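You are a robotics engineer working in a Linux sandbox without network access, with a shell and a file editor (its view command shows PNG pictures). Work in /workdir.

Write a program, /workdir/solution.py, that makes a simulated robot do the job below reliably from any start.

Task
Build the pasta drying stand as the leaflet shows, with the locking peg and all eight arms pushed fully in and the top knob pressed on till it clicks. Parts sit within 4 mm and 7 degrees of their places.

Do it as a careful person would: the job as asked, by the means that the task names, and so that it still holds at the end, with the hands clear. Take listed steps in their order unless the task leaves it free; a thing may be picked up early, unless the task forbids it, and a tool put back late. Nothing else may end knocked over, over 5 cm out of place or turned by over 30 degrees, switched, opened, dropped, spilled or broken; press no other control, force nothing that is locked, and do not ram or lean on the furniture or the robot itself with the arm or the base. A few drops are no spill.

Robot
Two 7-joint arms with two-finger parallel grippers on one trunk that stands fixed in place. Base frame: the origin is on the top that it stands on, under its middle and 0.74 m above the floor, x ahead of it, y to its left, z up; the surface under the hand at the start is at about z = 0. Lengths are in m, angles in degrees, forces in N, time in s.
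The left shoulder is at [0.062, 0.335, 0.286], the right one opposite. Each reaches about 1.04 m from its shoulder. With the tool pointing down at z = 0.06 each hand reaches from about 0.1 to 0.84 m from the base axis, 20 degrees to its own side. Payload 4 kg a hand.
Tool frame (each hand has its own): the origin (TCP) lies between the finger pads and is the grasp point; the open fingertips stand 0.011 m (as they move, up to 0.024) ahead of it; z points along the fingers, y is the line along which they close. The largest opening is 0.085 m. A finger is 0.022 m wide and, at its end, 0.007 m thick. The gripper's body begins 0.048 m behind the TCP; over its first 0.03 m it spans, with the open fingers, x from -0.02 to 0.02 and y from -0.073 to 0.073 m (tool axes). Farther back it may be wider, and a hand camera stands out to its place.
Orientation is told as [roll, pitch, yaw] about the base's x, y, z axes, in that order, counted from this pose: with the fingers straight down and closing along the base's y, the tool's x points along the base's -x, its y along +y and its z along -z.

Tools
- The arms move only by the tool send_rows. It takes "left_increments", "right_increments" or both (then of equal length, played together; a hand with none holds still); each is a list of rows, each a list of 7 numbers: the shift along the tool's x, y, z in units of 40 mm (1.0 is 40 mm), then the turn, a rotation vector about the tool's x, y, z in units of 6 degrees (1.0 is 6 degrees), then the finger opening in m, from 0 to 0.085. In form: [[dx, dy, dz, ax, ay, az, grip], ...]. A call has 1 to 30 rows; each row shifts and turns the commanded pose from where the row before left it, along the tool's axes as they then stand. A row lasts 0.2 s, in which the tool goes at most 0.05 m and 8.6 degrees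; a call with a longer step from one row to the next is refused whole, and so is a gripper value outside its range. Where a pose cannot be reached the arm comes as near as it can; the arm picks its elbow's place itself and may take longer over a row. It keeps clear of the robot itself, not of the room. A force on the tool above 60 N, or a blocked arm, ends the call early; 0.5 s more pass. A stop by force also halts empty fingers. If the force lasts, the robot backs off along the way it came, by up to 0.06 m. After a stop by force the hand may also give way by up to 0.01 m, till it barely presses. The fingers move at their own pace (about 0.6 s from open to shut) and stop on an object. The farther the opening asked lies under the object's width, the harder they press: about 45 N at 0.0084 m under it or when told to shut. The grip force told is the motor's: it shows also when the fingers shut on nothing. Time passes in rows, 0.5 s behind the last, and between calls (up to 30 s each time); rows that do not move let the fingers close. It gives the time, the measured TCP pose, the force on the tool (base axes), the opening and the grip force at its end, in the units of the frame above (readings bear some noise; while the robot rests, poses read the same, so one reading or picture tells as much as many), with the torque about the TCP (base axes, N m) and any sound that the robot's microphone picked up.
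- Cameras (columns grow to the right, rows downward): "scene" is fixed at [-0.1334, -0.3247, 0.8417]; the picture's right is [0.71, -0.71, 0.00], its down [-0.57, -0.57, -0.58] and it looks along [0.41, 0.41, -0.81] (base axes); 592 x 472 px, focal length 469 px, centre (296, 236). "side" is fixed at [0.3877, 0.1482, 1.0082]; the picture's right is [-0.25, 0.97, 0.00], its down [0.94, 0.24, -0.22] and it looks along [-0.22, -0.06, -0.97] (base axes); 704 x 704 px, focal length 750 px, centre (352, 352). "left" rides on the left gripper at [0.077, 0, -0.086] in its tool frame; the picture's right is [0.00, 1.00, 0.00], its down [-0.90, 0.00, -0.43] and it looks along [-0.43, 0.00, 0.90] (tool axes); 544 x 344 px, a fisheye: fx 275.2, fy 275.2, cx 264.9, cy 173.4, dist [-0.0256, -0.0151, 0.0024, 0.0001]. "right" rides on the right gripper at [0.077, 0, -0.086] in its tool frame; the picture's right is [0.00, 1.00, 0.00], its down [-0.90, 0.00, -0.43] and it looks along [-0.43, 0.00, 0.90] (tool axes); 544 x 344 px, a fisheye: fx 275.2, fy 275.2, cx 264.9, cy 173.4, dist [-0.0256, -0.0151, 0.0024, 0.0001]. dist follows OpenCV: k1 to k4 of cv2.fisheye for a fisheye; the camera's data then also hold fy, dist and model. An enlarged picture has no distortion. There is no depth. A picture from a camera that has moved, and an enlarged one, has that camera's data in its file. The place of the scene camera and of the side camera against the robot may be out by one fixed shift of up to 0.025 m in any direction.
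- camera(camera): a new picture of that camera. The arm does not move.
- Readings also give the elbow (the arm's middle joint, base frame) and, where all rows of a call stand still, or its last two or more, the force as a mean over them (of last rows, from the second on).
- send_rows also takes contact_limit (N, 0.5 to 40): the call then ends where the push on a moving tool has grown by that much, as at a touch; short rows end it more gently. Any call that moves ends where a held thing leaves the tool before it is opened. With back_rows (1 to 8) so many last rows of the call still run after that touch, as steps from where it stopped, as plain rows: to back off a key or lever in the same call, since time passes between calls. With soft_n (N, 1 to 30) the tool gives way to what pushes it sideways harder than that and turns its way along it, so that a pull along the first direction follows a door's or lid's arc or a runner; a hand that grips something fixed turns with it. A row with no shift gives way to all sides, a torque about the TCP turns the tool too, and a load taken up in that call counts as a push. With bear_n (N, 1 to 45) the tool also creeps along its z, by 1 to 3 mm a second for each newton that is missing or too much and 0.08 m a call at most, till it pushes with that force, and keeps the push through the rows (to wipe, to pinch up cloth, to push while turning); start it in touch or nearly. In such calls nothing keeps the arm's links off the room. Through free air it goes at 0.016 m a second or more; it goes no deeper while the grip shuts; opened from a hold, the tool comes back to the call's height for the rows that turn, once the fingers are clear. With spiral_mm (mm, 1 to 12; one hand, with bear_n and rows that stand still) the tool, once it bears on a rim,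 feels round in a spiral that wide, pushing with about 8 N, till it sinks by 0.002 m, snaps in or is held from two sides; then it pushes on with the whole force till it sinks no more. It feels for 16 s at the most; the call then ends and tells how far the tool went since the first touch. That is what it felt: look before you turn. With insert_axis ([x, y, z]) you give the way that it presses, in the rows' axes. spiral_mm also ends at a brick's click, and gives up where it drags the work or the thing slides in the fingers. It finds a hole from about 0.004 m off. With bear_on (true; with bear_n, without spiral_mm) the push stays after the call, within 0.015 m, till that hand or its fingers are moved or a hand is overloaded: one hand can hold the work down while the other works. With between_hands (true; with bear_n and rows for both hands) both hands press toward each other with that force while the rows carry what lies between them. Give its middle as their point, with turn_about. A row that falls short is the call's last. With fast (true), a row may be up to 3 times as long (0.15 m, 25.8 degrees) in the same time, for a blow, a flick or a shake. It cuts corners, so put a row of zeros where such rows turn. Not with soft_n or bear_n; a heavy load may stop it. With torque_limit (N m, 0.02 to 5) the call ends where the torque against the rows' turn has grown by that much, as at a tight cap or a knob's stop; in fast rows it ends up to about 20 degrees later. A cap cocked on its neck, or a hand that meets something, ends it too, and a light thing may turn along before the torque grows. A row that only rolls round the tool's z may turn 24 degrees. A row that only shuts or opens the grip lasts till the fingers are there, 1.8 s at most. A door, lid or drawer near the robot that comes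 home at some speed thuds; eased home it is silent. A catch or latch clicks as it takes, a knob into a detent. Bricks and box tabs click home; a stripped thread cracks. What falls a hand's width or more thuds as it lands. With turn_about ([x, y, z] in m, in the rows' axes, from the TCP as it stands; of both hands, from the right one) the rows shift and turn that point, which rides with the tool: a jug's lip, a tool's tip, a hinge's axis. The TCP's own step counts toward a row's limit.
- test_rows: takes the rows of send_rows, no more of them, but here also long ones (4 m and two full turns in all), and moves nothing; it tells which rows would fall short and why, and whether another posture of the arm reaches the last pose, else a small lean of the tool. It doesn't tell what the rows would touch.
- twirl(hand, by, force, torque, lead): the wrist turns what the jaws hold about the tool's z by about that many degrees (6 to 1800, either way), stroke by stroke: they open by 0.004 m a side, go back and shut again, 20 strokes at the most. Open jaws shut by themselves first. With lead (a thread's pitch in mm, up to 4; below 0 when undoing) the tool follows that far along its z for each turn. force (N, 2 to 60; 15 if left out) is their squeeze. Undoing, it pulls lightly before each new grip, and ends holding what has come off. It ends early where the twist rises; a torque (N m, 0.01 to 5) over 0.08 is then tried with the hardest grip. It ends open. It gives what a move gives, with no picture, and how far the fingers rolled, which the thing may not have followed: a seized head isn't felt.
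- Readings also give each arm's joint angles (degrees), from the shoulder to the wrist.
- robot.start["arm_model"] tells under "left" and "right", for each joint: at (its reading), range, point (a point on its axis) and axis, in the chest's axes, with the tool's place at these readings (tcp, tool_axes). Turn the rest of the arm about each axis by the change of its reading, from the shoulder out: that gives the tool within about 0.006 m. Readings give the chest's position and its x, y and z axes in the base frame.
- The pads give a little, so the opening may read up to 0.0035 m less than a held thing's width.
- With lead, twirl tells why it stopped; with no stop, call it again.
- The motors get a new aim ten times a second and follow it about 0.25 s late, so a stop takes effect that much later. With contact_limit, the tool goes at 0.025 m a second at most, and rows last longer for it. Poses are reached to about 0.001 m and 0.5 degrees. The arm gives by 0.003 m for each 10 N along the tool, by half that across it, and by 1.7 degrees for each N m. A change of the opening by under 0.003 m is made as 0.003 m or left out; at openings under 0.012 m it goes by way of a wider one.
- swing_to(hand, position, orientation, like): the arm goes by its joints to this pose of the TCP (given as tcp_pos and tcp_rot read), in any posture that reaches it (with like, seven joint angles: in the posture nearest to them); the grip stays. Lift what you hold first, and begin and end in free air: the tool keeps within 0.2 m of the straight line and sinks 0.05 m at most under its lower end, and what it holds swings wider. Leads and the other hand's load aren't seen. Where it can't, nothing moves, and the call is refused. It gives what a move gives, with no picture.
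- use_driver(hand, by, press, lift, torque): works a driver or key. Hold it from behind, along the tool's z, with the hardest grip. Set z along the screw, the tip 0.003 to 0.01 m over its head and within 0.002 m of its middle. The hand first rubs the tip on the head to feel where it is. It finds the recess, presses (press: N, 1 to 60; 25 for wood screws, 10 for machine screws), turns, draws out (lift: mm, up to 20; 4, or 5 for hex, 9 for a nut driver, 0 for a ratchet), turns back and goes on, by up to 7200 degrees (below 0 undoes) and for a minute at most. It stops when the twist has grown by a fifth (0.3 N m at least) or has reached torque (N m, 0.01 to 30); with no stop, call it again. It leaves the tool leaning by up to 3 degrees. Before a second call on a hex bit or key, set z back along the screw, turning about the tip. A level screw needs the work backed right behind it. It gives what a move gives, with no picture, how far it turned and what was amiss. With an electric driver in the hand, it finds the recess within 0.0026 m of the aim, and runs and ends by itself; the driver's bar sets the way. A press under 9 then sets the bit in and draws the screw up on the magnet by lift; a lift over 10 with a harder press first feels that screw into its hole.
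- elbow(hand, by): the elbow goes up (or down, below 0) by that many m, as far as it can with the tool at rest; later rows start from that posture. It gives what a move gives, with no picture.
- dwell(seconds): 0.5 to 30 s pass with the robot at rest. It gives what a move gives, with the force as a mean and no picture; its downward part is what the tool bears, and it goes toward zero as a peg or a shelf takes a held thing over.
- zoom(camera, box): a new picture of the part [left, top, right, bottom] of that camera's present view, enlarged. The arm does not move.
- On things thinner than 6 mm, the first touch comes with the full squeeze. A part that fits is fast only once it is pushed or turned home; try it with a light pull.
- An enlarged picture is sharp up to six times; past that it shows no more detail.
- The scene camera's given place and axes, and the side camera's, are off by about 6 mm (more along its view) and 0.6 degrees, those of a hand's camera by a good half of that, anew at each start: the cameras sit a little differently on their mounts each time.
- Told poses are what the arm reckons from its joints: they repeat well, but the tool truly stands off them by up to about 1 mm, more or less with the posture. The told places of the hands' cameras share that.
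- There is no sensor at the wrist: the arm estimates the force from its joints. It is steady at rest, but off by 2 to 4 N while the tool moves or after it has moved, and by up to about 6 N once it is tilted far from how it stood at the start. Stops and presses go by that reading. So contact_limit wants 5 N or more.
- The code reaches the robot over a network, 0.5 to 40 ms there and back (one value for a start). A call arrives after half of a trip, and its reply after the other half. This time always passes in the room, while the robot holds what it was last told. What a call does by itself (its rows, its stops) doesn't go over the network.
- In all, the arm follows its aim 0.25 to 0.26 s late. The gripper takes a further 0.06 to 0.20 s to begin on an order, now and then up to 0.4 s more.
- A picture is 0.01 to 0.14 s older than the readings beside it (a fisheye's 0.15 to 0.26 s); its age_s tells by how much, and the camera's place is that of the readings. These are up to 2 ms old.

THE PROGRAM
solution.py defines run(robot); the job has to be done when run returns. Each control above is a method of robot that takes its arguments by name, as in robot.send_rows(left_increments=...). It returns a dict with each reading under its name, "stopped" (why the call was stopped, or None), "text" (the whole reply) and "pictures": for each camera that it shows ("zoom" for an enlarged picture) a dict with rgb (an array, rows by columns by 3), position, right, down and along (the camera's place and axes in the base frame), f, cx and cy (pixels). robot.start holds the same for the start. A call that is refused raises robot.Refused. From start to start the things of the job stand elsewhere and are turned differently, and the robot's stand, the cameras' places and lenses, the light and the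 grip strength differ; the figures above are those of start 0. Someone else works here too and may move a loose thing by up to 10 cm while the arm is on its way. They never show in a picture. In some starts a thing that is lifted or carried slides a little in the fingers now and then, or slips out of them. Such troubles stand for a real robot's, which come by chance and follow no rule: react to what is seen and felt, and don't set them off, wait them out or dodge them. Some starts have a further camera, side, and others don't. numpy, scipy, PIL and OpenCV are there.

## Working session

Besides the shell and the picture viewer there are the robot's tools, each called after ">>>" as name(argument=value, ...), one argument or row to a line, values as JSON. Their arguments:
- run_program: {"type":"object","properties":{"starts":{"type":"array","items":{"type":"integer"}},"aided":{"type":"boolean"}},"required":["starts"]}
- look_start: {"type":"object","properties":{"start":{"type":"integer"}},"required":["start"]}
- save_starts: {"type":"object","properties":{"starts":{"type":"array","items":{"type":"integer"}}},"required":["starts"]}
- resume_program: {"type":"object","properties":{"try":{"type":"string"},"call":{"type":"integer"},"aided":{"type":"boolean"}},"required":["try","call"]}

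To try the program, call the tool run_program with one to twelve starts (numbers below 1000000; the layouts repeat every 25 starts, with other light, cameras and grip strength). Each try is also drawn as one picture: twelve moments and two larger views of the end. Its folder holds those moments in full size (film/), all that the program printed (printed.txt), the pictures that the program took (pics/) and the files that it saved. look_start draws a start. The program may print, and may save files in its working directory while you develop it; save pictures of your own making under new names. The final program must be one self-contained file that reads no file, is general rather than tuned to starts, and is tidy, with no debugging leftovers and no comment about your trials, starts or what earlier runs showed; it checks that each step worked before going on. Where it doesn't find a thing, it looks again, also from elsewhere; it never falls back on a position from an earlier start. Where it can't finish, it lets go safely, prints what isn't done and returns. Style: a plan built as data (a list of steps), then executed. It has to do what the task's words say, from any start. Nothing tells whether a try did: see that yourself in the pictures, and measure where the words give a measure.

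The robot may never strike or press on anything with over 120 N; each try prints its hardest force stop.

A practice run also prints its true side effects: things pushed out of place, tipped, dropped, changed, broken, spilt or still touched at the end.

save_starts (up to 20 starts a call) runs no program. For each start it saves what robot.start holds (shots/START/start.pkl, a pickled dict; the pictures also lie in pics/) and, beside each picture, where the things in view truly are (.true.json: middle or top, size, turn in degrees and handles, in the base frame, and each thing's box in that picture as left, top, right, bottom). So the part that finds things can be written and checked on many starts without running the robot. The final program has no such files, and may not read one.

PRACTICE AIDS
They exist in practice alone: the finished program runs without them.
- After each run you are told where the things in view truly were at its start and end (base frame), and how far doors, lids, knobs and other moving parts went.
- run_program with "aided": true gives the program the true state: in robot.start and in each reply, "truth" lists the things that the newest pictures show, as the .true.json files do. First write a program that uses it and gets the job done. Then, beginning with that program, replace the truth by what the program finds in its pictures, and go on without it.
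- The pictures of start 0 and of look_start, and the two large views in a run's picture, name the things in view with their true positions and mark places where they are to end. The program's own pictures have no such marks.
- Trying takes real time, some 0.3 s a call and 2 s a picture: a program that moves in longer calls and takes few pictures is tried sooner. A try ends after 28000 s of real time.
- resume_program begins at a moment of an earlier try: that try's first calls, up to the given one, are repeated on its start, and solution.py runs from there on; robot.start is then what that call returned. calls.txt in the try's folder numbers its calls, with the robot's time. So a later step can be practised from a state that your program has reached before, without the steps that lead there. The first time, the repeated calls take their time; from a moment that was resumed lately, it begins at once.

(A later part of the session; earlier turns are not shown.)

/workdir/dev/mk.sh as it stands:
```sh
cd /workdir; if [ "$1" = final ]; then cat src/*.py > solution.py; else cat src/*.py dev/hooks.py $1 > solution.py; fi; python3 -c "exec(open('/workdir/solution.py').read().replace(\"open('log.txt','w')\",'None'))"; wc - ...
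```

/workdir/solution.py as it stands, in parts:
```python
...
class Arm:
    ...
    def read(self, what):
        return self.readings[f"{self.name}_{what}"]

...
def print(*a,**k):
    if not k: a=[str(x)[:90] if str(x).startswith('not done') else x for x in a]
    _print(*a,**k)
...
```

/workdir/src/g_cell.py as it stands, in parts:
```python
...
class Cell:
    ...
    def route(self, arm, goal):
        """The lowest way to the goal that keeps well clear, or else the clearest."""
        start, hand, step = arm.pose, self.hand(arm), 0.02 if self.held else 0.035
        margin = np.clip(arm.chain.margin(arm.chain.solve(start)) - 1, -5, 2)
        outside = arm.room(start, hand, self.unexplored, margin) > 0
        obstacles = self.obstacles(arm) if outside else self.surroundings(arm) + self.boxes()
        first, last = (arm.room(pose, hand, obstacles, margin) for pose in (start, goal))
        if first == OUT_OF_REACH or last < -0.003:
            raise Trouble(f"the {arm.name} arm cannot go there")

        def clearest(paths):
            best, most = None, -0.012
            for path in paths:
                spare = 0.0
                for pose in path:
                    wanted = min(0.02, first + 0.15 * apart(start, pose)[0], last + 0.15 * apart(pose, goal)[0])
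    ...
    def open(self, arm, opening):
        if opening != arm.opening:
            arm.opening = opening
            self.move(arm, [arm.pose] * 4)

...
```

```bash
cd /workdir && sed -i 's/if first == OUT_OF_REACH or last < -0.003:/if first == OUT_OF_REACH or last < -0.008:/' src/g_cell.py && sh dev/mk.sh final && awk 'length>120 {print FILENAME": "FNR": "length": "$0}' src/*.py; python3 - <<'E'
import ast,re,collections
s=open('/workdir/solution.py').read(); t=ast.parse(s)
names=collections.Counter(re.findall(r'\w+',re.sub(r'""".*?"""','',s,flags=re.S)))
defs=set()
for n in ast.walk(t):
    if isinstance(n,(ast.FunctionDef,ast.ClassDef)): defs.add(n.name)
    if isinstance(n,ast.Name) and isinstance(n.ctx,ast.Store): defs.add(n.id)
    if isinstance(n,ast.Attribute) and isinstance(n.ctx,ast.Store): defs.add(n.attr)
print('once:',[d for d in defs if names[d]<2])
for f in ast.walk(t):
    if isinstance(f,ast.FunctionDef):
        st={n.id for n in ast.walk(f) if isinstance(n,ast.Name) and isinstance(n.ctx,ast.Store)}|{a.arg for a in f.args.args}; ld={n.id for n in ast.walk(f) if isinstance(n,ast.Name) and isinstance(n.ctx,ast.Load)}
        u=st-ld-{'_','self'}
        if u: print(f.name,u)
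E
grep -n "Grasp(" src/*.py; grep -n "count\b" src/e_view.py | head
```

```text
1982 solution.py
src/e_view.py: 126: 121:                 total += np.array([cv2.remap(plane, spots, None, cv2.INTER_LINEAR) for plane in cv2.split(view.colours)])
src/h_scout.py: 88: 122:         candidates = [pose for likeness, pose in survey.candidates(shape, [np.eye(4)], self.boxes()) if likeness > LIKELY]
src/h_scout.py: 217: 121:                     if self.confirm(thing, loosely(thing, 6, 8, 4, 5), sides=2) and not shape.clashes(thing.pose, twins):
once: ['grown', '__getitem__', 'run', '__add__']
likeness {'values'}
src/i_plan.py:93:            way = self.working_at(place, Grasp(arm, None, grip, hold))
src/j_build.py:77:        self.held = Grasp(arm, thing, grip, frame(hold[:3, 3] * (1, 0, 1), grasp.hold[:3, :3]))
src/j_build.py:297:        return min(self.working_at(place, Grasp(arm, thing, grip, hold))
199:    count: int
252:        counts.append(found.count)
```

```bash
cd /workdir && wc -l src/*.py solution.py && awk 'length>120 {print FILENAME":"FNR": "length}' src/*.py && grep -n "grown\|__getitem__" src/*.py
```

```text
    93 src/a_geom.py
    82 src/b_boxes.py
   127 src/c_shapes.py
   192 src/c_z_parts.py
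    50 src/d_chain.py
   280 src/e_view.py
   115 src/f_arm.py
   235 src/g_cell.py
   230 src/h_scout.py
   178 src/i_plan.py
   400 src/j_build.py
  1982 solution.py
  3964 total
src/e_view.py:126: 121
src/h_scout.py:88: 122
src/h_scout.py:217: 121
src/b_boxes.py:27:    def __getitem__(self, index):
src/b_boxes.py:33:    def grown(self, margin):
```

```bash
cd /workdir && cat src/a_geom.py src/b_boxes.py src/c_shapes.py src/c_z_parts.py
```

```text
"""Builds the pasta drying stand with two arms, guided by the hand cameras."""
import contextlib
import functools
import itertools
from dataclasses import dataclass, field

import cv2
import numpy as np
from scipy.linalg import block_diag
from scipy.spatial.transform import Rotation

MM = 0.001
HANDS = ("left", "right")


class Trouble(Exception):
    """A step did not go as it should."""


class Slip(Exception):
    """The held thing has left the fingers."""


# ---------------------------------------------------------------- poses

def frame(position=(0, 0, 0), rotation=None):
    pose = np.eye(4)
    pose[:3, 3] = position
    if rotation is not None:
        pose[:3, :3] = rotation
    return pose


def shift(x=0.0, y=0.0, z=0.0):
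    return frame((x, y, z))


def turn(axis, degrees):
    i, j = {"x": (1, 2), "y": (2, 0), "z": (0, 1)}[axis]
    cos, sin = np.cos(np.radians(degrees)), np.sin(np.radians(degrees))
    pose = np.eye(4)
    pose[i, i], pose[i, j], pose[j, i], pose[j, j] = cos, -sin, sin, cos
    return pose


def inverse(pose):
    return np.linalg.inv(pose)


def carry(pose, points):
    return np.asarray(points, float) @ pose[:3, :3].T + pose[:3, 3]


def from_twist(twist):
    return frame(twist[:3], cv2.Rodrigues(np.array(twist[3:], float))[0])


def to_twist(pose):
    return np.r_[pose[:3, 3], Rotation.from_matrix(pose[:3, :3]).as_rotvec()]


def apart(a, b):
    """The distance (m) and the angle (degrees) between two poses."""
    twist = to_twist(inverse(a) @ b)
    return np.linalg.norm(twist[:3]), np.degrees(np.linalg.norm(twist[3:]))


def heading(pose):
    return np.degrees(np.arctan2(pose[1, 0], pose[0, 0]))


def wrap(degrees, period=360):
    return (degrees + period / 2) % period - period / 2


def unit(vectors):
    return vectors / np.maximum(np.linalg.norm(vectors, axis=-1, keepdims=True), 1e-12)


def standing(x, y, yaw=0.0, z=0.0):
    return shift(x, y, z) @ turn("z", yaw)


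def levelled(pose):
    return standing(*pose[:2, 3], heading(pose))


DOWN = turn("y", 180)


def pointing_down(position, yaw, pitch=0.0):
    """A tool pose; a positive pitch leans the wrist away from the camera's side."""
    return frame(position) @ turn("z", yaw) @ turn("y", pitch) @ DOWN


# ---------------------------------------------------------------- boxes, for clearance and for sight lines

class Boxes:
    """Oriented boxes, each a pose and three half sizes."""

    def __init__(self, poses=(), halves=()):
        self.poses, self.halves = np.reshape(poses, (-1, 4, 4)), np.reshape(halves, (-1, 3))

    @staticmethod
    def spanning(*spans):
        """Boxes from (x from, x to, y from, y to, z from, z to) in mm."""
        ends = np.reshape(spans, (-1, 3, 2)) * MM
        return Boxes([frame(middle) for middle in ends.mean(2)], np.abs(np.diff(ends)) / 2)

    @staticmethod
    def beam(start, end, radius):
        along = unit(end - start)
        across = unit(np.cross(along, [1e-6, 0, 1]))
        return Boxes(frame((start + end) / 2, np.c_[across, np.cross(along, across), along]),
                     (radius, radius, np.linalg.norm(end - start) / 2 + radius / 2))

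    def __add__(self, other):
        return Boxes(np.r_[self.poses, other.poses], np.r_[self.halves, other.halves])

    def __getitem__(self, index):
        return Boxes(self.poses[index], self.halves[index])

    def at(self, pose):
        return Boxes(pose @ self.poses, self.halves)

    def grown(self, margin):
        return Boxes(self.poses, self.halves + margin)

    def corners(self):
        signs = np.array(list(itertools.product((-1, 1), repeat=3)))
        return (signs * self.halves[:, None]) @ self.poses[:, :3, :3].transpose(0, 2, 1) + self.poses[:, None, :3, 3]

    def lowest(self):
        return self.corners()[..., 2].min()

    def gap(self, other, enough=0.06):
        """The least distance to other boxes by separating axes; below zero where they overlap."""
        offsets = other.poses[None, :, :3, 3] - self.poses[:, None, :3, 3]
        rough = np.abs(np.einsum("nmi,mij->nmj", offsets, other.poses[:, :3, :3])) - other.halves
        mine, theirs = np.nonzero(rough.max(2) - np.linalg.norm(self.halves, axis=1)[:, None] < enough)
        if not len(mine):
            return enough
        a, b = self.poses[mine, :3, :3].transpose(0, 2, 1), other.poses[theirs, :3, :3].transpose(0, 2, 1)
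        axes = np.concatenate([a, b, unit(np.cross(a[:, :, None], b[:, None]).reshape(-1, 9, 3))], axis=1)
        spans = np.concatenate([a * self.halves[mine, :, None], b * other.halves[theirs, :, None]], axis=1)
        gaps = np.abs(axes @ offsets[mine, theirs, :, None])[..., 0] - np.abs(axes @ spans.transpose(0, 2, 1)).sum(2)
        return min(enough, np.where(np.abs(axes).sum(2) > 0.5, gaps, -1).max(1).min())

    def crossed(self, points, eye):
        """For each box and point: whether the box lies between the point and the eye."""
        rotations, middles = self.poses[:, :3, :3], self.poses[:, None, :3, 3]
        start = (points - middles) @ rotations
        rate = (eye - middles) @ rotations - start
        rate[np.abs(rate) < 1e-12] = 1e-12
        reach = np.sign(rate) * (self.halves[:, None] - 0.0004)
        enter, leave = ((-reach - start) / rate).max(2), ((reach - start) / rate).min(2)
        return np.maximum(enter, 0) < np.minimum(leave, 1)


WRIST = Boxes.spanning((-37, 37, -37, 37, -260, -100), (-55, -29, -19, 19, -125, -83), (40, 103, -22, 22, -122, -84),
                       (38, 86, -46, 46, -170, -137), (-45, 45, -45, 45, -355, -260))


def fingertip(opening):
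    """How far the fingertips stand ahead of the grasp point."""
    return np.interp(opening, (0, 0.03, 0.06, 0.085), (0.0245, 0.0238, 0.019, 0.011))


@functools.lru_cache(maxsize=None)
def jaws(opening):
    """The fingers and the palm in the tool's frame."""
    half, tip = opening / MM / 2, fingertip(opening) / MM
    finger = np.array([(-11, 11, half, half + 7, tip - 40, tip), (-11, 11, half + 7, half + 14, tip - 42, tip - 6),
                       (-19, 19, half, half + 35, -55, tip - 41)])
    return Boxes.spanning(*finger, *finger * (1, 1, -1, -1, 1, 1), (-19, 19, -74, 74, -100, -55))


# ---------------------------------------------------------------- solids
# Each has a pose on its part, a colour, a box round it, points of its skin with their normals,
# and edges(eye): points on the edges seen from an eye, with the edges' directions.

class Block:
    """A box with rounded edges, standing on the origin of its pose. Sizes in mm."""

    def __init__(self, size, colour, pose=np.eye(4), bevel=0.6):
        half, self.bevel = np.array(size) * MM / 2, bevel * MM
        self.pose, self.colour, self.box = pose @ shift(z=half[2]), colour, Boxes(np.eye(4), half)
        samples, skin, axes = [], [], np.eye(3)
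        for axis, a, b in itertools.product(range(3), (-1, 1), (-1, 1)):
            one, two = a * axes[(axis + 1) % 3], b * axes[(axis + 2) % 3]
            for t in np.linspace(-0.85, 0.85, int(np.clip(half[axis] / 0.002, 5, 20))):
                samples.append(((one + two) * (half - self.bevel) + axes[axis] * t * half, axes[axis], one, two))
            for t in np.linspace(-0.7, 0.7, 2 + int(half[axis] / 0.025)):
                skin += [((normal + axes[axis] * t) * half + other * np.maximum(half - 0.003, 0), normal)
                         for normal, other in ((one, two), (two, one)) if np.abs(normal) @ half > 0.002]
        self.samples, self.skin = np.swapaxes(samples, 0, 1), np.swapaxes(skin, 0, 1)

    def edges(self, eye):
        points, along, first, second = self.samples
        sight = unit(eye - points)
        one, two = (first * sight).sum(1) > 0.02, (second * sight).sum(1) > 0.02
        outward = unit(np.cross(along, sight))
        outward *= np.sign((outward * (first + second)).sum(1))[:, None]
        outward[one & two] = unit(first + second)[one & two]
        return (points + self.bevel * outward)[one | two], along[one | two]


class Turned:
    """A convex solid of revolution about the z of its pose, from (radius, height) pairs in mm."""

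    def __init__(self, profile, colour, pose=np.eye(4)):
        self.pose, self.colour, self.profile = pose, colour, np.array(profile, float) * MM
        radius, low, high = self.profile[:, 0].max(), self.profile[0, 1], self.profile[-1, 1]
        self.box = Boxes(shift(z=(low + high) / 2), (radius, radius, (high - low) / 2))
        step = np.diff(self.profile, axis=0)
        self.slopes = np.r_[[[0, -1]], unit(np.c_[step[:, 1], -step[:, 0]]), [[0, 1]]]
        angles = np.linspace(0, 2 * np.pi, 24, endpoint=False)
        self.spokes = np.c_[np.cos(angles), np.sin(angles), 0 * angles]
        skin = [((0, 0, low), (0, 0, -1)), ((0, 0, high), (0, 0, 1))] * 2
        for height in np.linspace(low + 0.004, high - 0.004, 2 + int((high - low) / 0.03)):
            skin += [(spoke * np.interp(height, *self.profile.T[::-1]) + (0, 0, height), spoke)
                     for spoke in self.spokes[::3]]
        self.skin = np.swapaxes(skin, 0, 1)

    def edges(self, eye):
        points, along = [], []
        for k, (radius, height) in enumerate(self.profile):
            ring = self.spokes * radius + [0, 0, height]
            below, above = (((self.spokes * slope[0] + [0, 0, slope[1]]) * (eye - ring)).sum(1) > 0
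                            for slope in self.slopes[k:k + 2])
            seen = below | above if k in (0, len(self.profile) - 1) else below ^ above
            points.append(ring[seen])
            along.append(np.cross([0, 0, 1], self.spokes[seen]))
        for slope, low, high in zip(self.slopes[1:-1], self.profile, self.profile[1:]):
            cos = (low[0] - slope[1] * (eye[2] - low[1]) / slope[0]) / max(np.hypot(*eye[:2]), 1e-6)
            if high[1] - low[1] < 0.0025 or abs(cos) >= 1:
                continue
            count = int(np.clip((high[1] - low[1]) / 0.003, 3, 30))
            radius, height = np.linspace(low, high, count + 2)[1:-1].T
            for angle in np.arctan2(eye[1], eye[0]) + np.arccos(cos) * np.array([-1, 1]):
                spoke = np.array([np.cos(angle), np.sin(angle), 0])
                points.append(np.outer(radius, spoke) + np.outer(height, [0, 0, 1]))
                along.append(np.tile(spoke * -slope[1] + [0, 0, slope[0]], (count, 1)))
        return np.concatenate(points), np.concatenate(along)


class Mouth:
    """The rim of a round or square hole that opens toward the z of its pose. Width in mm."""

    colour, box, skin = None, Boxes(), np.empty((2, 0, 3))

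    def __init__(self, width, pose, square=False):
        self.pose = pose
        angles = np.repeat(np.arange(4) * np.pi / 2, 5) if square else np.arange(24) * np.pi / 12
        spokes = np.c_[np.cos(angles), np.sin(angles), 0 * angles]
        self.along = np.cross([0, 0, 1], spokes)
        aside = np.tile(np.linspace(-0.75, 0.75, 5), 4)[:, None] if square else 0
        self.points = (spokes + aside * self.along) * width * MM / 2

    def edges(self, eye):
        seen = unit(eye - self.points)[:, 2] > 0.25
        return self.points[seen], self.along[seen]


class Shape:
    """Solids that belong together, each with its pose in the shape's frame."""

    def __init__(self, *solids, members=()):
        self.solids = [(solid, solid.pose) for solid in solids]
        self.solids += [(solid, pose @ inner) for shape, pose in members for solid, inner in shape.solids]
        self.boxes = sum((solid.box.at(pose) for solid, pose in self.solids), Boxes())
        self.owners = np.array([k for k, (solid, _) in enumerate(self.solids) if solid.colour is not None])
        corners = self.boxes.corners().reshape(-1, 3)
        self.middle = (corners.min(0) + corners.max(0)) / 2
        self.radius = np.linalg.norm(corners - self.middle, axis=1).max()
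        self.thickness = 2 * self.boxes.halves[0].min()

    def clashes(self, pose, boxes):
        """Whether the shape would lie more in the boxes than beside them."""
        return self.boxes.at(pose).gap(boxes) < -max(0.005, 0.55 * self.thickness)

    def edges(self, eye):
        """Points and directions of the edges that the shape does not hide from the eye itself."""
        found = []
        for k, (solid, pose) in enumerate(self.solids):
            points, along = solid.edges(carry(inverse(pose), eye))
            found.append((carry(pose, points), along @ pose[:3, :3].T, np.full(len(points), k)))
        points, along, owners = map(np.concatenate, zip(*found))
        seen = ~(self.boxes.crossed(points, eye) & (self.owners[:, None] != owners)).any(0)
        return points[seen], along[seen]

    def flanks(self, rest):
        """For the shape at rest: points just inside and just outside its flanks, and their colours."""
        inside, outside, colours = [], [], []
        for solid, pose in self.solids:
            points, normals = carry(rest @ pose, solid.skin[0]), solid.skin[1] @ (rest @ pose)[:3, :3].T
            upright, normals = np.abs(normals[:, 2]) < 0.92, unit(normals * (1, 1, 0))
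            reach = max(0.004, 0.04 * self.radius) if solid.colour == WHITE else 0.004
            inside += list((points - 0.7 * reach * normals)[upright])
            outside += list((points + 1.1 * reach * normals)[upright])
            colours += [solid.colour] * upright.sum()
        return np.array(inside), np.array(outside), np.array(colours)


# ---------------------------------------------------------------- the parts
# A part's z runs up from the end that goes in first; x is square to its faces.

GREEN, WHITE, BEECH, WALNUT, RED, BLUE = range(6)


def up(height):
    return shift(z=height * MM)


def sideways(yaw, distance, height):
    """A frame whose z points outward, level, at a distance from the axis (mm)."""
    return turn("z", yaw) @ shift(distance * MM, 0, height * MM) @ turn("y", 90)


def lying(height, middle, roll=0, slope=0):
    """A part on its side, its axis at a height (mm) and its point at `middle` (mm) over the origin."""
    return up(height) @ turn("y", 90 - slope) @ up(-middle) @ turn("z", roll)


def turns(count):
    return [turn("z", 360 * k / count) for k in range(count)]


@dataclass
class Grip:
    """The pads close round the point at `height` on the axis, with the grasp point `back` behind it.

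    The part is `width` thick there and the fingers open by `spare` more (all mm). A lean of 0 comes
    from the part's top, one of 90 from its side; the first lean is the best, and a deep grip is better
    than one with the fingertips. A roll of 90 makes the fingers close along the axis.
    """

    height: float
    back: float
    width: float
    spare: float
    leans: tuple
    yaws: tuple = (0,)
    rolls: tuple = (0,)

    @property
    def opening(self):
        return (self.width + self.spare) * MM

    def holds(self):
        """Each way to take this grip, as the part's pose in the tool's frame, with what speaks against it."""
        return [(inverse(turn("z", yaw) @ up(self.height) @ turn("y", lean) @ DOWN @ up(-self.back) @ turn("z", roll)),
                 min(abs(lean - self.leans[0]) / 60, 1.5) + 0.4 * (self.back > 20))
                for lean, yaw, roll in itertools.product(self.leans, self.yaws, self.rolls)]


def tip_grips(heights, width):
    """Grips on a lying rod in which the lower corners of the fingertips reach just below its axis."""
    return tuple(Grip(height, 24.3 + 11 * np.tan(slant) - 4.2 / np.cos(slant), width, 9,
                      (90 - np.degrees(slant), 90 + np.degrees(slant)))
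                 for slant in np.radians((45, 30, 15, 5, 55)) for height in heights)


@dataclass(eq=False)
class Kind:
    """A sort of thing: its shape, its ways to rest on the table, its grips and the turns that leave it alike.

    The `spares` are grips that only serve to get it out of an awkward place, and the `shove` puts the
    shut fingers against its outer end.
    """

    name: str
    shape: Shape
    rests: list = field(default_factory=lambda: [np.eye(4)])
    grips: tuple = ()
    spares: tuple = ()
    alike: list = field(default_factory=lambda: turns(1))
    shove: Grip = None

    @property
    def round(self):
        return len(self.alike) > 8

    def propped(self):
        """The ways in which it may come to lie on something low, or leaning against that."""
        leaning = [turn("y", degrees) @ rest for rest in self.rests for degrees in (-24, -16, -8, 8, 16, 24)]
        return ([up(height) @ rest for rest in self.rests for height in (14.4, 24)]
                + [shift(z=-self.shape.boxes.at(pose).lowest()) @ pose for pose in leaning])

    def at_rest(self, pose):
        """The pose, or one that lies plainly on the table if that is nearly the same."""
        plain = [levelled(pose @ inverse(rest)) @ rest for rest in self.rests]
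        boxes, corners = self.shape.boxes, self.shape.boxes.at(pose).corners()
        return next((near for near in plain if np.abs(boxes.at(near).corners() - corners).max() < 0.004), pose)

    def look_alikes(self, pose):
        """The poses that cannot be told from this one from afar, where the part is as small and plump as a ball."""
        poses = [turned @ rest for rest in self.rests for turned in turns(1 if abs(rest[2, 2]) > 0.5 else 18)]
        middle = self.shape.middle
        poses = [frame(carry(pose, middle) - carry(other, middle)) @ other for other in poses]
        return poses if self.shape.radius < 0.03 else []


CUP = shift(-0.052, -0.040)
UPRIGHT = (0, -15, 15, -30, 30, -45, 45)
ASLANT = (45, -45, 60, -60, 75, 90, 135)
ACROSS = (90, 80, 100, 70, 110, 60, 120, 50)
ANY_LEAN = (*range(90, 271, 15), *range(-75, 90, 15))

BASE = Kind("marble base", Shape(
    Block((150, 150, 21), WHITE, up(3), bevel=3), Block((18, 18, 44), WHITE, up(24), bevel=0.8),
    Turned([(9.3, 24), (9.3, 47), (8.3, 48)], BEECH, CUP), Mouth(10.8, CUP @ up(48)), Mouth(8.6, sideways(0, 9, 53))))
WAND = Kind(
    "noodle wand", Shape(Turned([(5, 0), (5, 79)], BEECH), Turned([(7.2, 79), (7.2, 109), (5.6, 112)], BLUE)),
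    [lying(5.9, 56, slope=1.6)],
    (Grip(96, 10, 14.4, 18, UPRIGHT), *tip_grips([88], 14.4)), tip_grips((20, 40, 60), 10), turns(24))
CROSS_HOLES = [Mouth(9.4, sideways(yaw, 19, 29)) for yaw in (0, 180)]
TALL_POST = Kind(
    "tall post", Shape(Block((38, 38, 125), BEECH), Block((16, 16, 48), BEECH, up(125)), *CROSS_HOLES),
    [np.eye(4), lying(19, 80), lying(19, 80, roll=90)],
    (Grip(149, 6, 16, 20, UPRIGHT, (0, 90)), Grip(85, 14, 38, 20, ASLANT, (0, 90))),
    tuple(Grip(height, 20, 38, 10, ANY_LEAN, (0, 90)) for height in (45, 75, 105)), turns(2))
SHORT_POST = Kind(
    "short post", Shape(Block((34, 34, 46), BEECH), Block((16, 16, 27), BEECH, up(46) @ turn("z", 45)),
                        Turned([(5, 73), (5, 84.8), (3.8, 86)], BEECH)),
    [np.eye(4), lying(17, 35)],
    (Grip(34, 12, 34, 18, UPRIGHT), Grip(28, 15, 34, 18, ASLANT)), (Grip(28, 20, 34, 10, ANY_LEAN),), turns(4))
HUB = Kind(
    "hub", Shape(Block((58, 58, 28), WALNUT), Mouth(17, up(28), square=True), Mouth(17, DOWN, square=True),
                 *(Mouth(11, sideways(yaw, 29, 14)) for yaw in (0, 90, 180, 270))),
    [np.eye(4), lying(29, 14)],
    (Grip(18, 10, 58, 20, UPRIGHT), Grip(16, 10, 58, 10, UPRIGHT + ASLANT)), (Grip(18, 16, 58, 8, ANY_LEAN),),
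    turns(4) + [pose @ up(28) @ DOWN for pose in turns(4)])
KNOB = Kind(
    "top knob", Shape(Turned([(14.2, 0), (14.2, 20), (6, 28)], RED)),
    [np.eye(4), lying(14.2, 12)],
    (Grip(13, 14, 28.4, 18, (0,)), Grip(13, 18, 28.4, 12, UPRIGHT + ASLANT)),
    (Grip(12, 20, 28.4, 9, ANY_LEAN), Grip(14, 19, 28, 10, (90,), rolls=(90, -90))),
    turns(24), Grip(28, 24.5, 0, 0, (0,)))
ARM = Kind(
    "drying arm", Shape(Turned([(3.5, 0), (5, 1.6), (5, 129)], BEECH),
                        Turned([(5, 129), (7.2, 132.6), (7.2, 138), (4.3, 141)], RED)),
    [lying(6.1, 70.5, slope=0.9)],
    tuple(Grip(67, back, 10, 9, ACROSS) for back in (18, 20, 22)), tip_grips((20, 45, 70, 90, 112), 10),
    turns(24), Grip(152, 12, 0, 0, (90, -90)))
PEG = Kind(
    "locking peg", Shape(Turned([(2.7, 0), (4, 1.5), (4, 24)], WALNUT), Turned([(4.9, 24), (4.9, 92)], WALNUT),
                         Turned([(4.9, 92), (8.4, 96), (8.4, 102.2), (6.4, 104)], WALNUT)),
    [lying(6.2, 52, slope=2.5)],
    tuple(Grip(56, back, 9.6, 9, ACROSS) for back in (16, 20, 22)), tip_grips((42, 60, 76), 9.6),
    turns(24), Grip(115, 12, 0, 0, (90, -90)))
WAND_BLOCK = Kind("wand's block", Shape(Block((48, 48, 30), WALNUT)))
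RACK = Kind("rack", Shape(
    Block((86, 290, 6), WALNUT), *(Block((8, 290, 10), WALNUT, shift(x, 0, 0.006)) for x in (-0.025, 0.025))))
LEAFLET = Kind("leaflet", Shape(Block((3, 420, 297), WHITE, shift(-0.063) @ turn("y", 25))))

# What stands on the table besides the base, in the order in which it is sought. Things that
# stand together at first form a group, each with its pose in it.
GROUPS = [
    [(LEAFLET, np.eye(4))],
    [(RACK, np.eye(4)), (PEG, shift(y=-0.128) @ turn("z", 180) @ lying(20.5, 52)),
     *((ARM, shift(y=0.032 * k - 0.096) @ turn("z", 180) @ lying(20.5, 70.5)) for k in range(8))],
    [(WAND_BLOCK, np.eye(4)), (WAND, up(6))],
    *([(kind, np.eye(4))] for kind in (TALL_POST, KNOB, SHORT_POST, HUB, HUB))]


# ---------------------------------------------------------------- the plan

@dataclass(eq=False)
class Step:
    """Fits a part of a kind at `seat` on the part of an earlier step, by pushing it `depth` mm along its axis."""

    name: str
    kind: Kind
    host: str
    seat: np.ndarray
    depth: float
    clicks: bool = False

    @property
    def level(self):
        return abs(self.seat[2, 2]) < 0.5


STEPS = {step.name: step for step in [
    Step("wand", WAND, "base", CUP @ up(24), 24),
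    Step("tall post", TALL_POST, "base", up(24), 44),
    Step("locking peg", PEG, "tall post", sideways(0, -4.7, 29), 23.7),
    Step("lower hub", HUB, "tall post", up(125), 48),
    *(Step(f"lower arm {k + 1}", ARM, "lower hub", sideways(90 * k, 10.6, 14), 18.4) for k in range(4)),
    Step("short post", SHORT_POST, "tall post", up(153), 20),
    Step("upper hub", HUB, "short post", up(46) @ turn("z", 45), 27),
    *(Step(f"upper arm {k + 1}", ARM, "upper hub", sideways(90 * k, 10.6, 14), 18.4) for k in range(4)),
    Step("top knob", KNOB, "short post", up(74), 12, clicks=True)]}
```

```bash
cd /workdir && cat src/d_chain.py src/e_view.py src/f_arm.py
```

```text
# ---------------------------------------------------------------- arm kinematics

class Chain:
    """One arm's joints. Postures are in degrees; solved ones have the elbow on top."""

    def __init__(self, model, chest):
        self.at = np.array(model["at"])
        self.range = np.array(model["range"])
        self.points = carry(chest, model["point"])
        self.axes = unit(np.array(model["axis"]) @ chest[:3, :3].T)
        self.tool = chest @ frame(model["tcp"], np.array(model["tool_axes"]).T)

    def forward(self, posture):
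        """The tool's pose, and a point and the axis of each joint."""
        rotation, offset = np.eye(3), np.zeros(3)
        points, axes = np.empty((7, 3)), np.empty((7, 3))
        for k, angle in enumerate(np.radians(posture - self.at)):
            points[k], axes[k] = rotation @ self.points[k] + offset, rotation @ self.axes[k]
            rotation = rotation @ cv2.Rodrigues(self.axes[k] * angle)[0]
            offset = points[k] - rotation @ self.points[k]
        return frame(offset, rotation) @ self.tool, points, axes

    def solve(self, pose):
        """The posture for a tool pose, or None where the arm cannot stretch so far."""
        wrist = carry(pose, (0, 0, -0.31)) - self.points[1]
        if not 0.15 < np.linalg.norm(wrist) < 0.725:
            return None
        azimuth = np.degrees(np.arctan2(wrist[1], wrist[0]))
        posture = np.array([azimuth * self.axes[0, 2], 30, 0, 90, 0, 60, 0.0])
        tool, _, axes = self.forward(posture)
        posture[6] = np.degrees(np.arctan2(np.cross(tool[:3, 1], pose[:3, 1]) @ axes[6], tool[:3, 1] @ pose[:3, 1]))
        free = [0, 1, 3, 4, 5, 6]
        for _ in range(25):
            tool, points, axes = self.forward(posture)
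            error = np.r_[pose[:3, 3] - tool[:3, 3], 0.3 * cv2.Rodrigues(pose[:3, :3] @ tool[:3, :3].T)[0].ravel()]
            if np.abs(error).max() < 1e-4:
                return wrap(posture)
            jacobian = np.c_[np.cross(axes, tool[:3, 3] - points), 0.3 * axes][free]
            step = np.degrees(np.linalg.solve(jacobian @ jacobian.T + 1e-5 * np.eye(6), jacobian @ error))
            posture[free] += step * min(1, 30 / np.abs(step).max())
        return None

    def margin(self, posture):
        """Degrees left to the nearest joint limit, or to a straight elbow or wrist."""
        if posture is None:
            return -90.0
        room = np.minimum(posture - self.range[:, 0], self.range[:, 1] - posture)
        return min(room[:6].min(), posture[3] - 20, posture[5] - 10)


# ---------------------------------------------------------------- pictures

TONES = np.array([(1, 0, 1 / 3), (-1, -1, 1 / 3), (0, 1, 1 / 3)], np.float32)

# A colour, the middle of its tones (see View.tones) in one kind of light, and their deviations.
SWATCHES = (
    (GREEN, -0.21, -0.39, 4.3, 0.05, 0.08, 0.45), (GREEN, -0.20, -0.31, 4.8, 0.05, 0.08, 0.25),
    (GREEN, -0.11, -0.20, 5.2, 0.06, 0.07, 0.18),
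    (WHITE, 0.04, -0.22, 4.7, 0.07, 0.11, 0.42), (WHITE, 0.03, -0.08, 5.4, 0.05, 0.08, 0.20),
    (BEECH, 0.33, -0.75, 3.9, 0.11, 0.12, 0.35), (BEECH, 0.29, -0.57, 4.6, 0.08, 0.10, 0.31),
    (BEECH, 0.16, -0.38, 5.2, 0.07, 0.09, 0.20),
    (WALNUT, 0.55, -0.30, 3.1, 0.20, 0.16, 0.25), (WALNUT, 0.62, -0.52, 4.0, 0.11, 0.14, 0.46),
    (WALNUT, 0.35, -0.27, 4.8, 0.12, 0.11, 0.32),
    (RED, 1.07, -0.38, 4.3, 0.19, 0.12, 0.47), (RED, 1.46, -0.56, 4.0, 0.15, 0.11, 0.30),
    (BLUE, -0.60, 0.30, 3.9, 0.14, 0.12, 0.44), (BLUE, -0.26, 0.16, 4.6, 0.08, 0.14, 0.51))


class View:
    """A picture with its camera's pose, and the boxes of the robot that stand in the way."""

    def __init__(self, picture, pose, cover):
        self.rgb, self.pose, self.cover = picture["rgb"], pose, cover
        self.focal = np.array([picture["f"], picture.get("fy") or picture["f"]])
        self.centre = np.array([picture["cx"], picture["cy"]])
        self.size = np.array(self.rgb.shape[1::-1])
        self.fisheye = picture["dist"] if picture.get("model") == "fisheye" else None

    @property
    def eye(self):
        return self.pose[:3, 3]

    def project(self, points, pose=None):
        pose = self.pose if pose is None else pose
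        local = (points - pose[:3, 3]) @ pose[:3, :3]
        if self.fisheye is None:
            return local[..., :2] / np.maximum(local[..., 2:], 1e-4) * self.focal + self.centre
        aside = np.hypot(local[..., :1], local[..., 1:2]) + 1e-9
        angle = np.arctan2(aside, local[..., 2:])
        bent = angle * np.polyval([*self.fisheye[::-1], 1], np.minimum(angle, 1.4) ** 2)
        return local[..., :2] * bent / aside * self.focal + self.centre

    def within(self, pixels, border=2):
        return ((pixels > border) & (pixels < self.size - border)).all(-1)

    def sees(self, points, cover=Boxes()):
        return self.within(self.project(points), 5) & ~(self.cover + cover).crossed(points, self.eye).any(0)

    def smooth(self):
        return cv2.GaussianBlur(self.rgb.astype(np.float32), (0, 0), 0.8) + 12

    def tones(self):
        """Per pixel, on a log scale: red over green, blue over green, and brightness."""
        return np.log(self.smooth) @ TONES

    def colours(self):
        """Per pixel, how likely each colour is, and a last layer that is zero where the robot is in the way."""
        odds = np.zeros((*self.tones.shape[:2], BLUE + 1), np.float32)
        for colour, *blob in SWATCHES:
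            distance = (((self.tones - blob[:3]) / blob[3:]) ** 2).sum(2)
            odds[..., colour] += (1 + distance / 8) ** -5.5 / np.prod(blob[3:])
        free = np.ones(odds.shape[:2], np.float32)
        for corners in self.cover.corners():
            points = ((corners[:, None] + corners) / 2).reshape(-1, 3)
            points = points[unit(points - self.eye) @ self.pose[:3, 2] > 0.25]
            if len(points) > 2:
                cv2.fillConvexPoly(free, cv2.convexHull(self.project(points).astype(np.int32)), 0)
        return np.dstack([odds / (odds.sum(2, keepdims=True) + 0.01), np.ones_like(free)]) * free[..., None]

    def tones_at(self, points):
        columns, rows = np.clip(self.project(points), 0, self.size - 1).astype(int).T
        return self.tones[rows, columns]

    def edges_across(self, pixels, normals, reach):
        """The strongest edges along each normal: how far off they lie (pixels) and how sure they are."""
        steps = np.arange(-reach - 2, reach + 3)
        profiles = 0
        for aside in (-3, -1, 1, 3):
            spots = pixels[:, None] + normals[:, None] * steps[:, None] + aside * normals[:, None, ::-1] * (1, -1)
            profiles += cv2.remap(self.smooth, (spots - 0.5).astype(np.float32), None, cv2.INTER_LINEAR,
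                                  borderMode=cv2.BORDER_REPLICATE) / 4
        slopes, contrasts = (np.linalg.norm((values[:, 2:] - values[:, :-2]) @ TONES * (1, 1, 0.6), axis=2) / 2
                             for values in (profiles, np.log(profiles)))
        before, here, after, contrast = slopes[:, :-2], slopes[:, 1:-1], slopes[:, 2:], contrasts[:, 1:-1]
        places = steps[2:-2] + (after - before) / (2 * np.maximum(2 * here - before - after, 1e-9))
        sureness = np.where((here >= before) & (here > after), contrast ** 2 / (contrast ** 2 + 0.035 ** 2), 0)
        best = np.argsort(-sureness, axis=1)[:, :4 + reach // 10]
        return np.take_along_axis(np.clip(places, -999, 999), best, 1), np.take_along_axis(sureness, best, 1)

    def shows_rim(self, mouth, pose):
        """Whether there is an edge all round where the mouth of a hole would be, give or take a millimetre."""
        points = carry(pose, mouth.points)
        pixels = self.project(points)
        normals = unit(self.project(carry(pose, mouth.points + 1e-4 * mouth.along)) - pixels)[:, ::-1] * (1, -1)
        scale = self.focal[0] * MM / np.linalg.norm(points[0] - self.eye)
        places, sureness = self.edges_across(pixels, normals, int(2 * scale) + 2)
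        shifts = scale * np.array(list(itertools.product(np.linspace(-1.2, 1.2, 9), repeat=2)))
        misses = (places - (shifts @ normals.T)[..., None]) / (0.3 * scale)
        return (sureness * np.exp(-0.5 * misses ** 2)).max(2).mean(1).max() > 0.42


# ---------------------------------------------------------------- finding a shape by its colours

class Survey:
    """Several views laid over each other on level planes above the table."""

    CELL, BORDER = 0.0025, 0.26

    def __init__(self, views, low, high):
        self.views, self.low, self.layers = views, np.array(low), {}
        xs, ys = (np.arange(a - self.BORDER, b + self.BORDER, self.CELL) for a, b in zip(low, high))
        self.grid = np.dstack(np.meshgrid(xs, ys, indexing="ij"))
        self.size = np.array(self.grid.shape[:2]) - 2 * round(self.BORDER / self.CELL)

    def layer(self, height):
        key = round(height / 0.003)
        if key not in self.layers:
            points = np.dstack([self.grid, np.full(self.grid.shape[:2], key * 0.003)])
            total = 0
            for view in self.views:
                spots = (view.project(points) - 0.5).astype(np.float32)
                total += np.array([cv2.remap(plane, spots, None, cv2.INTER_LINEAR) for plane in cv2.split(view.colours)])
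            self.layers[key] = total[:-1] / (total[-1] + 0.4)
        return self.layers[key]

    def scores(self, shape, rest):
        """For each cell: the best colour contrast across the shape's flanks, and the yaw that gives it."""
        inside, outside, colours = shape.flanks(rest)
        best, yaws = np.zeros(self.size, np.float32), np.zeros(self.size)
        reach = np.linalg.norm(inside[:, :2], axis=1).max()
        for yaw in np.arange(0, 360, np.clip(np.degrees(0.004 / reach), 2.5, 15)):
            total = np.zeros(self.size, np.float32)
            for points, add in ((inside, np.add), (outside, np.subtract)):
                cells = np.round((carry(turn("z", yaw), points)[:, :2] + self.BORDER) / self.CELL).astype(int)
                for (i, j), height, colour in zip(cells, points[:, 2], colours):
                    add(total, self.layer(height)[colour, i:i + self.size[0], j:j + self.size[1]], out=total)
            yaws[total > best] = yaw
            best = np.maximum(best, total)
        return best / len(inside), yaws

    def likeness(self, shape, pose, cover):
        """From 0 to 1: how well each of the shape's colours fills its outline in the views, and ends there."""
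        inside, outside, colours = shape.flanks(pose)
        boxes, fills, spills = shape.boxes.at(pose), [], []
        for view in self.views:
            clear = view.sees(outside, cover) & ~boxes.crossed(2 * outside - view.eye, view.eye).any(0)
            others = np.array([shape.solids[k][0].colour for k in shape.owners])[:, None] != colours
            shown = view.sees(inside, cover) & ~(boxes.crossed(inside, view.eye) & others).any(0)
            for points, use, values in ((inside, shown, fills), (outside, clear, spills)):
                columns, rows = view.project(points[use]).astype(int).T
                values += zip(colours[use], view.colours[rows, columns, colours[use]])
        if not fills or not spills:
            return 0.0
        seen, shares = np.array(fills).T
        fill = [shares[seen == colour].sum() / ((seen == colour).sum() + 0.3 * (colours == colour).sum())
                for colour in set(colours)]
        return np.prod(fill) ** (1 / len(fill)) * (1 - np.array(spills)[:, 1].mean()) ** 2

    def candidates(self, shape, rests, taken):
        """The likeliest poses, with their likeness, that do not overlap the boxes taken by other things."""
        found = []
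        for rest in rests:
            scores, yaws = self.scores(shape, rest)
            peaks = np.argwhere((scores > 0.05) & (scores == cv2.dilate(scores, np.ones((7, 7)))))
            poses = (standing(*self.low + self.CELL * peak, yaws[tuple(peak)]) @ rest
                     for peak in peaks[np.argsort(-scores[tuple(peaks.T)])])
            free = (pose for pose in poses if not shape.clashes(pose, taken))
            found += [(self.likeness(shape, pose, taken), pose) for pose in itertools.islice(free, 25)]
        return sorted(found, key=lambda entry: -entry[0])


# ---------------------------------------------------------------- measuring a pose by edges

def adjoint(pose):
    """Turns a twist in the pose's frame into the same motion in the outer frame."""
    rotation = pose[:3, :3]
    return np.block([[rotation, np.cross(pose[:3, 3], rotation.T).T], [np.zeros((3, 3)), rotation]])


def spread(millimetres, degrees, pose=np.eye(4), about=None):
    """A covariance of the pose's twist, from deviations along and round the axes of the frame `about`."""
    factor = np.diag(np.r_[np.ones(3) * millimetres * MM, np.radians(np.ones(3) * degrees)])
    if about is not None:
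        factor = adjoint(inverse(pose) @ about) @ factor
    return factor @ factor.T


@dataclass
class Match:
    """A twist from the guessed pose, its covariance, the share of edges that agree, and how many were in view."""

    twist: np.ndarray
    covariance: np.ndarray
    support: float
    count: int


def match(view, shape, pose, prior, cover=Boxes()):
    """Fits the shape's edges to the picture, from many starts drawn round the guessed pose."""
    stiffness = np.linalg.inv(prior)
    twists = np.random.default_rng(0).normal(size=(60, 6)) @ np.linalg.cholesky(prior).T
    twist = twists[0] = np.zeros(6)
    for first in (True, False, False):
        now = pose @ from_twist(twist)
        points, along = shape.edges(carry(inverse(now), view.eye))
        seen = view.sees(carry(now, points), cover)
        if seen.sum() < 8:
            return Match(np.zeros(6), prior, 0.0, 0)
        points, along = points[seen], along[seen]
        pixels = view.project(carry(now, points))
        rates = np.stack([view.project(carry(now, points + step)) - pixels for step in np.eye(3) * 1e-5], 1) / 1e-5
        normals = unit(np.einsum("ni,nij->nj", along, rates))[:, ::-1] * (1, -1)
        pulls = np.einsum("nij,nj->ni", rates, normals)
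        jacobian = np.c_[pulls, np.cross(points, pulls)]
        fine = np.hypot(0.8, 0.15 * MM * np.linalg.norm(pulls, axis=1))
        coarse = np.sqrt(np.einsum("ni,ij,nj->n", jacobian, prior, jacobian)) if first else 3 * fine
        places, sureness = view.edges_across(pixels, normals, int(min(3 * coarse.max() + 4, 150)))
        places += (jacobian @ twist)[:, None]
        for share in np.geomspace(0.4, 0.02, 16):
            width = np.maximum(fine, share * coarse)
            misses = places - (twists @ jacobian.T)[..., None]
            weights = sureness * np.exp(-0.5 * (misses / width[:, None]) ** 2)
            agreement = weights.sum(2)
            targets = (weights * places).sum(2) / (agreement + 1e-9)
            trust = agreement / (agreement + 0.1) / width ** 2 * 0.25
            information = (jacobian.T * trust[:, None]) @ jacobian + stiffness
            twists = np.linalg.solve(information, ((trust * targets) @ jacobian)[..., None])[..., 0]
        merit = 0.25 * np.log(agreement + 0.1).sum(1) - 0.5 * np.einsum("si,ij,sj->s", twists, stiffness, twists)
        best = merit.argmax()
        twist, twists = twists[best], twists[best][None]
    return Match(twist, np.linalg.inv(information[best]), np.minimum(agreement[best], 1).mean(), len(points))


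def jitter(view, pose):
    """What the arm's own small errors add to a measured pose."""
    return spread(0.3, 0.06, pose, view.pose)


def measure(views, shape, pose, prior, cover=Boxes()):
    """The pose after all the views, its covariance, and the share of edges that agreed."""
    supports, counts = [], []
    for view in views:
        wider = prior + jitter(view, pose)
        found = match(view, shape, pose, wider, cover)
        gain = prior @ np.linalg.inv(wider)
        pose, prior = pose @ from_twist(gain @ found.twist), prior - gain @ (wider - found.covariance) @ gain.T
        supports.append(found.support)
        counts.append(found.count)
    return pose, prior, np.dot(supports, counts) / (sum(counts) + 5)


def hand_eye(shots, shape, pose, mount):
    """A camera's mount and the pose of a shape on the table, from views of it with the tool's pose at each.

    Also gives the number of views that agree with the result.
    """
    for millimetres, degrees in ((6, 1.2), (4, 0.8), (1.5, 0.3)):
        prior, sightings = spread(millimetres, degrees), []
        for view, tool in shots:
            view.pose = tool @ mount
            found = match(view, shape, pose, prior)
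            if found.support > 0.4:
                doubt = np.linalg.inv(np.linalg.inv(found.covariance) - 0.999 * np.linalg.inv(prior))
                sightings.append((np.c_[np.eye(6), -adjoint(inverse(pose) @ view.pose)],
                                  doubt @ np.linalg.solve(found.covariance, found.twist),
                                  np.linalg.inv(doubt + jitter(view, pose))))
        stiffness = np.linalg.inv(block_diag(spread((10, 10, 0.1), (0.03, 0.03, 3)), spread(5, 0.6)))
        change, weights = np.zeros(12), np.ones(len(sightings))
        for _ in range(10 * bool(sightings)):
            terms = [(weight * effect.T @ trust @ effect, weight * effect.T @ trust @ twist)
                     for weight, (effect, twist, trust) in zip(weights, sightings)]
            change = np.linalg.solve(sum(term[0] for term in terms) + stiffness, sum(term[1] for term in terms))
            weights = np.array([1 / (1 + (twist - effect @ change) @ trust @ (twist - effect @ change) / 12)
                                for effect, twist, trust in sightings])
        pose, mount = levelled(pose @ from_twist(change[:6])), mount @ from_twist(change[6:])
    return mount, pose, (weights > 0.3).sum()


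# ---------------------------------------------------------------- one arm

WIDE, HIGH, OUT_OF_REACH = 0.085, 0.36, -1.0
PARKED = {"left": pointing_down((0.25, 0.52, HIGH), -90), "right": pointing_down((0.28, -0.45, HIGH), 90)}


def straight(start, goal, step=0.03, degrees=7.0):
    """Evenly spaced poses from after the start up to the goal."""
    twist = to_twist(inverse(start) @ goal)
    distance, angle = apart(start, goal)
    count = max(1, int(np.ceil(max(distance / step, angle / degrees))))
    return [start @ from_twist(twist * k / count) for k in range(1, count + 1)]


def rows_along(start, poses, opening):
    twists = [to_twist(inverse(a) @ b) for a, b in zip([start] + poses, poses)]
    return [[*(twist[:3] / 0.04).tolist(), *(np.degrees(twist[3:]) / 6).tolist(), opening] for twist in twists]


class Arm:
    """Moves one hand and takes pictures with its camera."""

    def __init__(self, robot, name, readings):
        self.robot, self.name, self.readings = robot, name, readings
        chest = frame(robot.start["chest position"], np.array(robot.start["chest axes"]).T)
        self.chain = Chain(robot.start["arm_model"][name], chest)
        self.opening = WIDE
        picture = robot.start["pictures"][name]
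        axes = Rotation.from_matrix(np.c_[picture["right"], picture["down"], picture["along"]]).as_matrix()
        self.mount = inverse(self.pose) @ frame(picture["position"], axes)
        self.lens = View(picture, self.mount, Boxes())
        x, y, _ = self.chain.points[0] / MM
        self.column = Boxes.spanning((x - 48, x + 48, y - 50, y + 50, 0, 335))

    def read(self, what):
        return self.readings[f"{self.name}_{what}"]

    @property
    def pose(self):
        angles = Rotation.from_euler("xyz", self.read("tcp_rot"), degrees=True)
        return frame(self.read("tcp_pos"), angles.as_matrix()) @ DOWN

    @property
    def posture(self):
        return np.array(self.read("joint angles"), float)

    def links(self, posture):
        """The upper arm and the forearm."""
        _, points, _ = self.chain.forward(posture)
        return Boxes.beam(points[1], points[3], 0.05) + Boxes.beam(points[3], points[5], 0.045)

    @property
    def twisted(self):
        """Whether the elbow has wandered far from its place on top."""
        return abs(self.posture[2]) > 40

    @property
    def parked(self):
        return apart(self.pose, PARKED[self.name])[0] < 0.02

    def outline(self, pose=None):
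        """The whole arm, as it stands or at a pose."""
        posture = self.posture if pose is None else self.chain.solve(pose)
        return (jaws(WIDE) + WRIST).at(self.pose if pose is None else pose) + self.links(posture) + self.column

    def reaches(self, pose):
        return self.chain.margin(self.chain.solve(pose)) >= 3

    def room(self, pose, hand, obstacles, margin=3):
        """The clearance at a pose, with more asked for the arm than for the hand."""
        posture = self.chain.solve(pose)
        if self.chain.margin(posture) < margin:
            return OUT_OF_REACH
        hand, wrist, links = hand.at(pose), WRIST.at(pose), self.links(posture)
        return min(hand.gap(obstacles), (wrist + links).gap(obstacles) - 0.006,
                   (hand + wrist).gap(self.column + links[:1]) - 0.012)

    def strain(self, pose):
        """What speaks against a pose for the joints' sake."""
        posture = self.chain.solve(pose)
        return max(0, 22 - self.chain.margin(posture)) / 8 + max(0, abs(posture[6]) - 160) / 25

    def follow(self, poses, **options):
        """Goes through the poses; tells why the robot stopped, if it did."""
        rows = rows_along(self.pose, poses, self.opening)
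        for first in range(0, len(rows), 30):
            reply = self.robot.send_rows(**{f"{self.name}_increments": rows[first:first + 30]}, **options)
            self.readings.update(reply)
            if reply["stopped"]:
                return reply["stopped"]
        return None

    def swing(self, goal):
        """Goes to a pose high above the table by the joints, and so gets the elbow back on top."""
        if not self.reaches(goal):
            return
        angles = Rotation.from_matrix((goal @ DOWN)[:3, :3]).as_euler("xyz", degrees=True)
        with contextlib.suppress(self.robot.Refused):
            self.readings.update(self.robot.swing_to(
                hand=self.name, position=goal[:3, 3].tolist(), orientation=angles.tolist(),
                like=np.clip(self.chain.solve(goal), -170, 170).tolist()))

    def sweep(self, start, goal, step):
        """Poses along which the joints turn evenly, so that the wrist never winds up."""
        first, last = self.chain.solve(start), self.chain.solve(goal)
        if first is None or last is None:
            return None
        first[6] = self.posture[6] + wrap(first[6] - self.posture[6])
        change = np.abs(last - first)
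        count = int(max(change.max() / 7, (change[0] + change[6]) / 7, apart(start, goal)[0] / step)) + 1
        between = [self.chain.forward(first + (last - first) * k / count)[0] for k in range(1, count)]
        stops = [start, *between, goal]
        return [pose for a, b in zip(stops, stops[1:]) for pose in straight(a, b, 1.3 * step, 8)]
```

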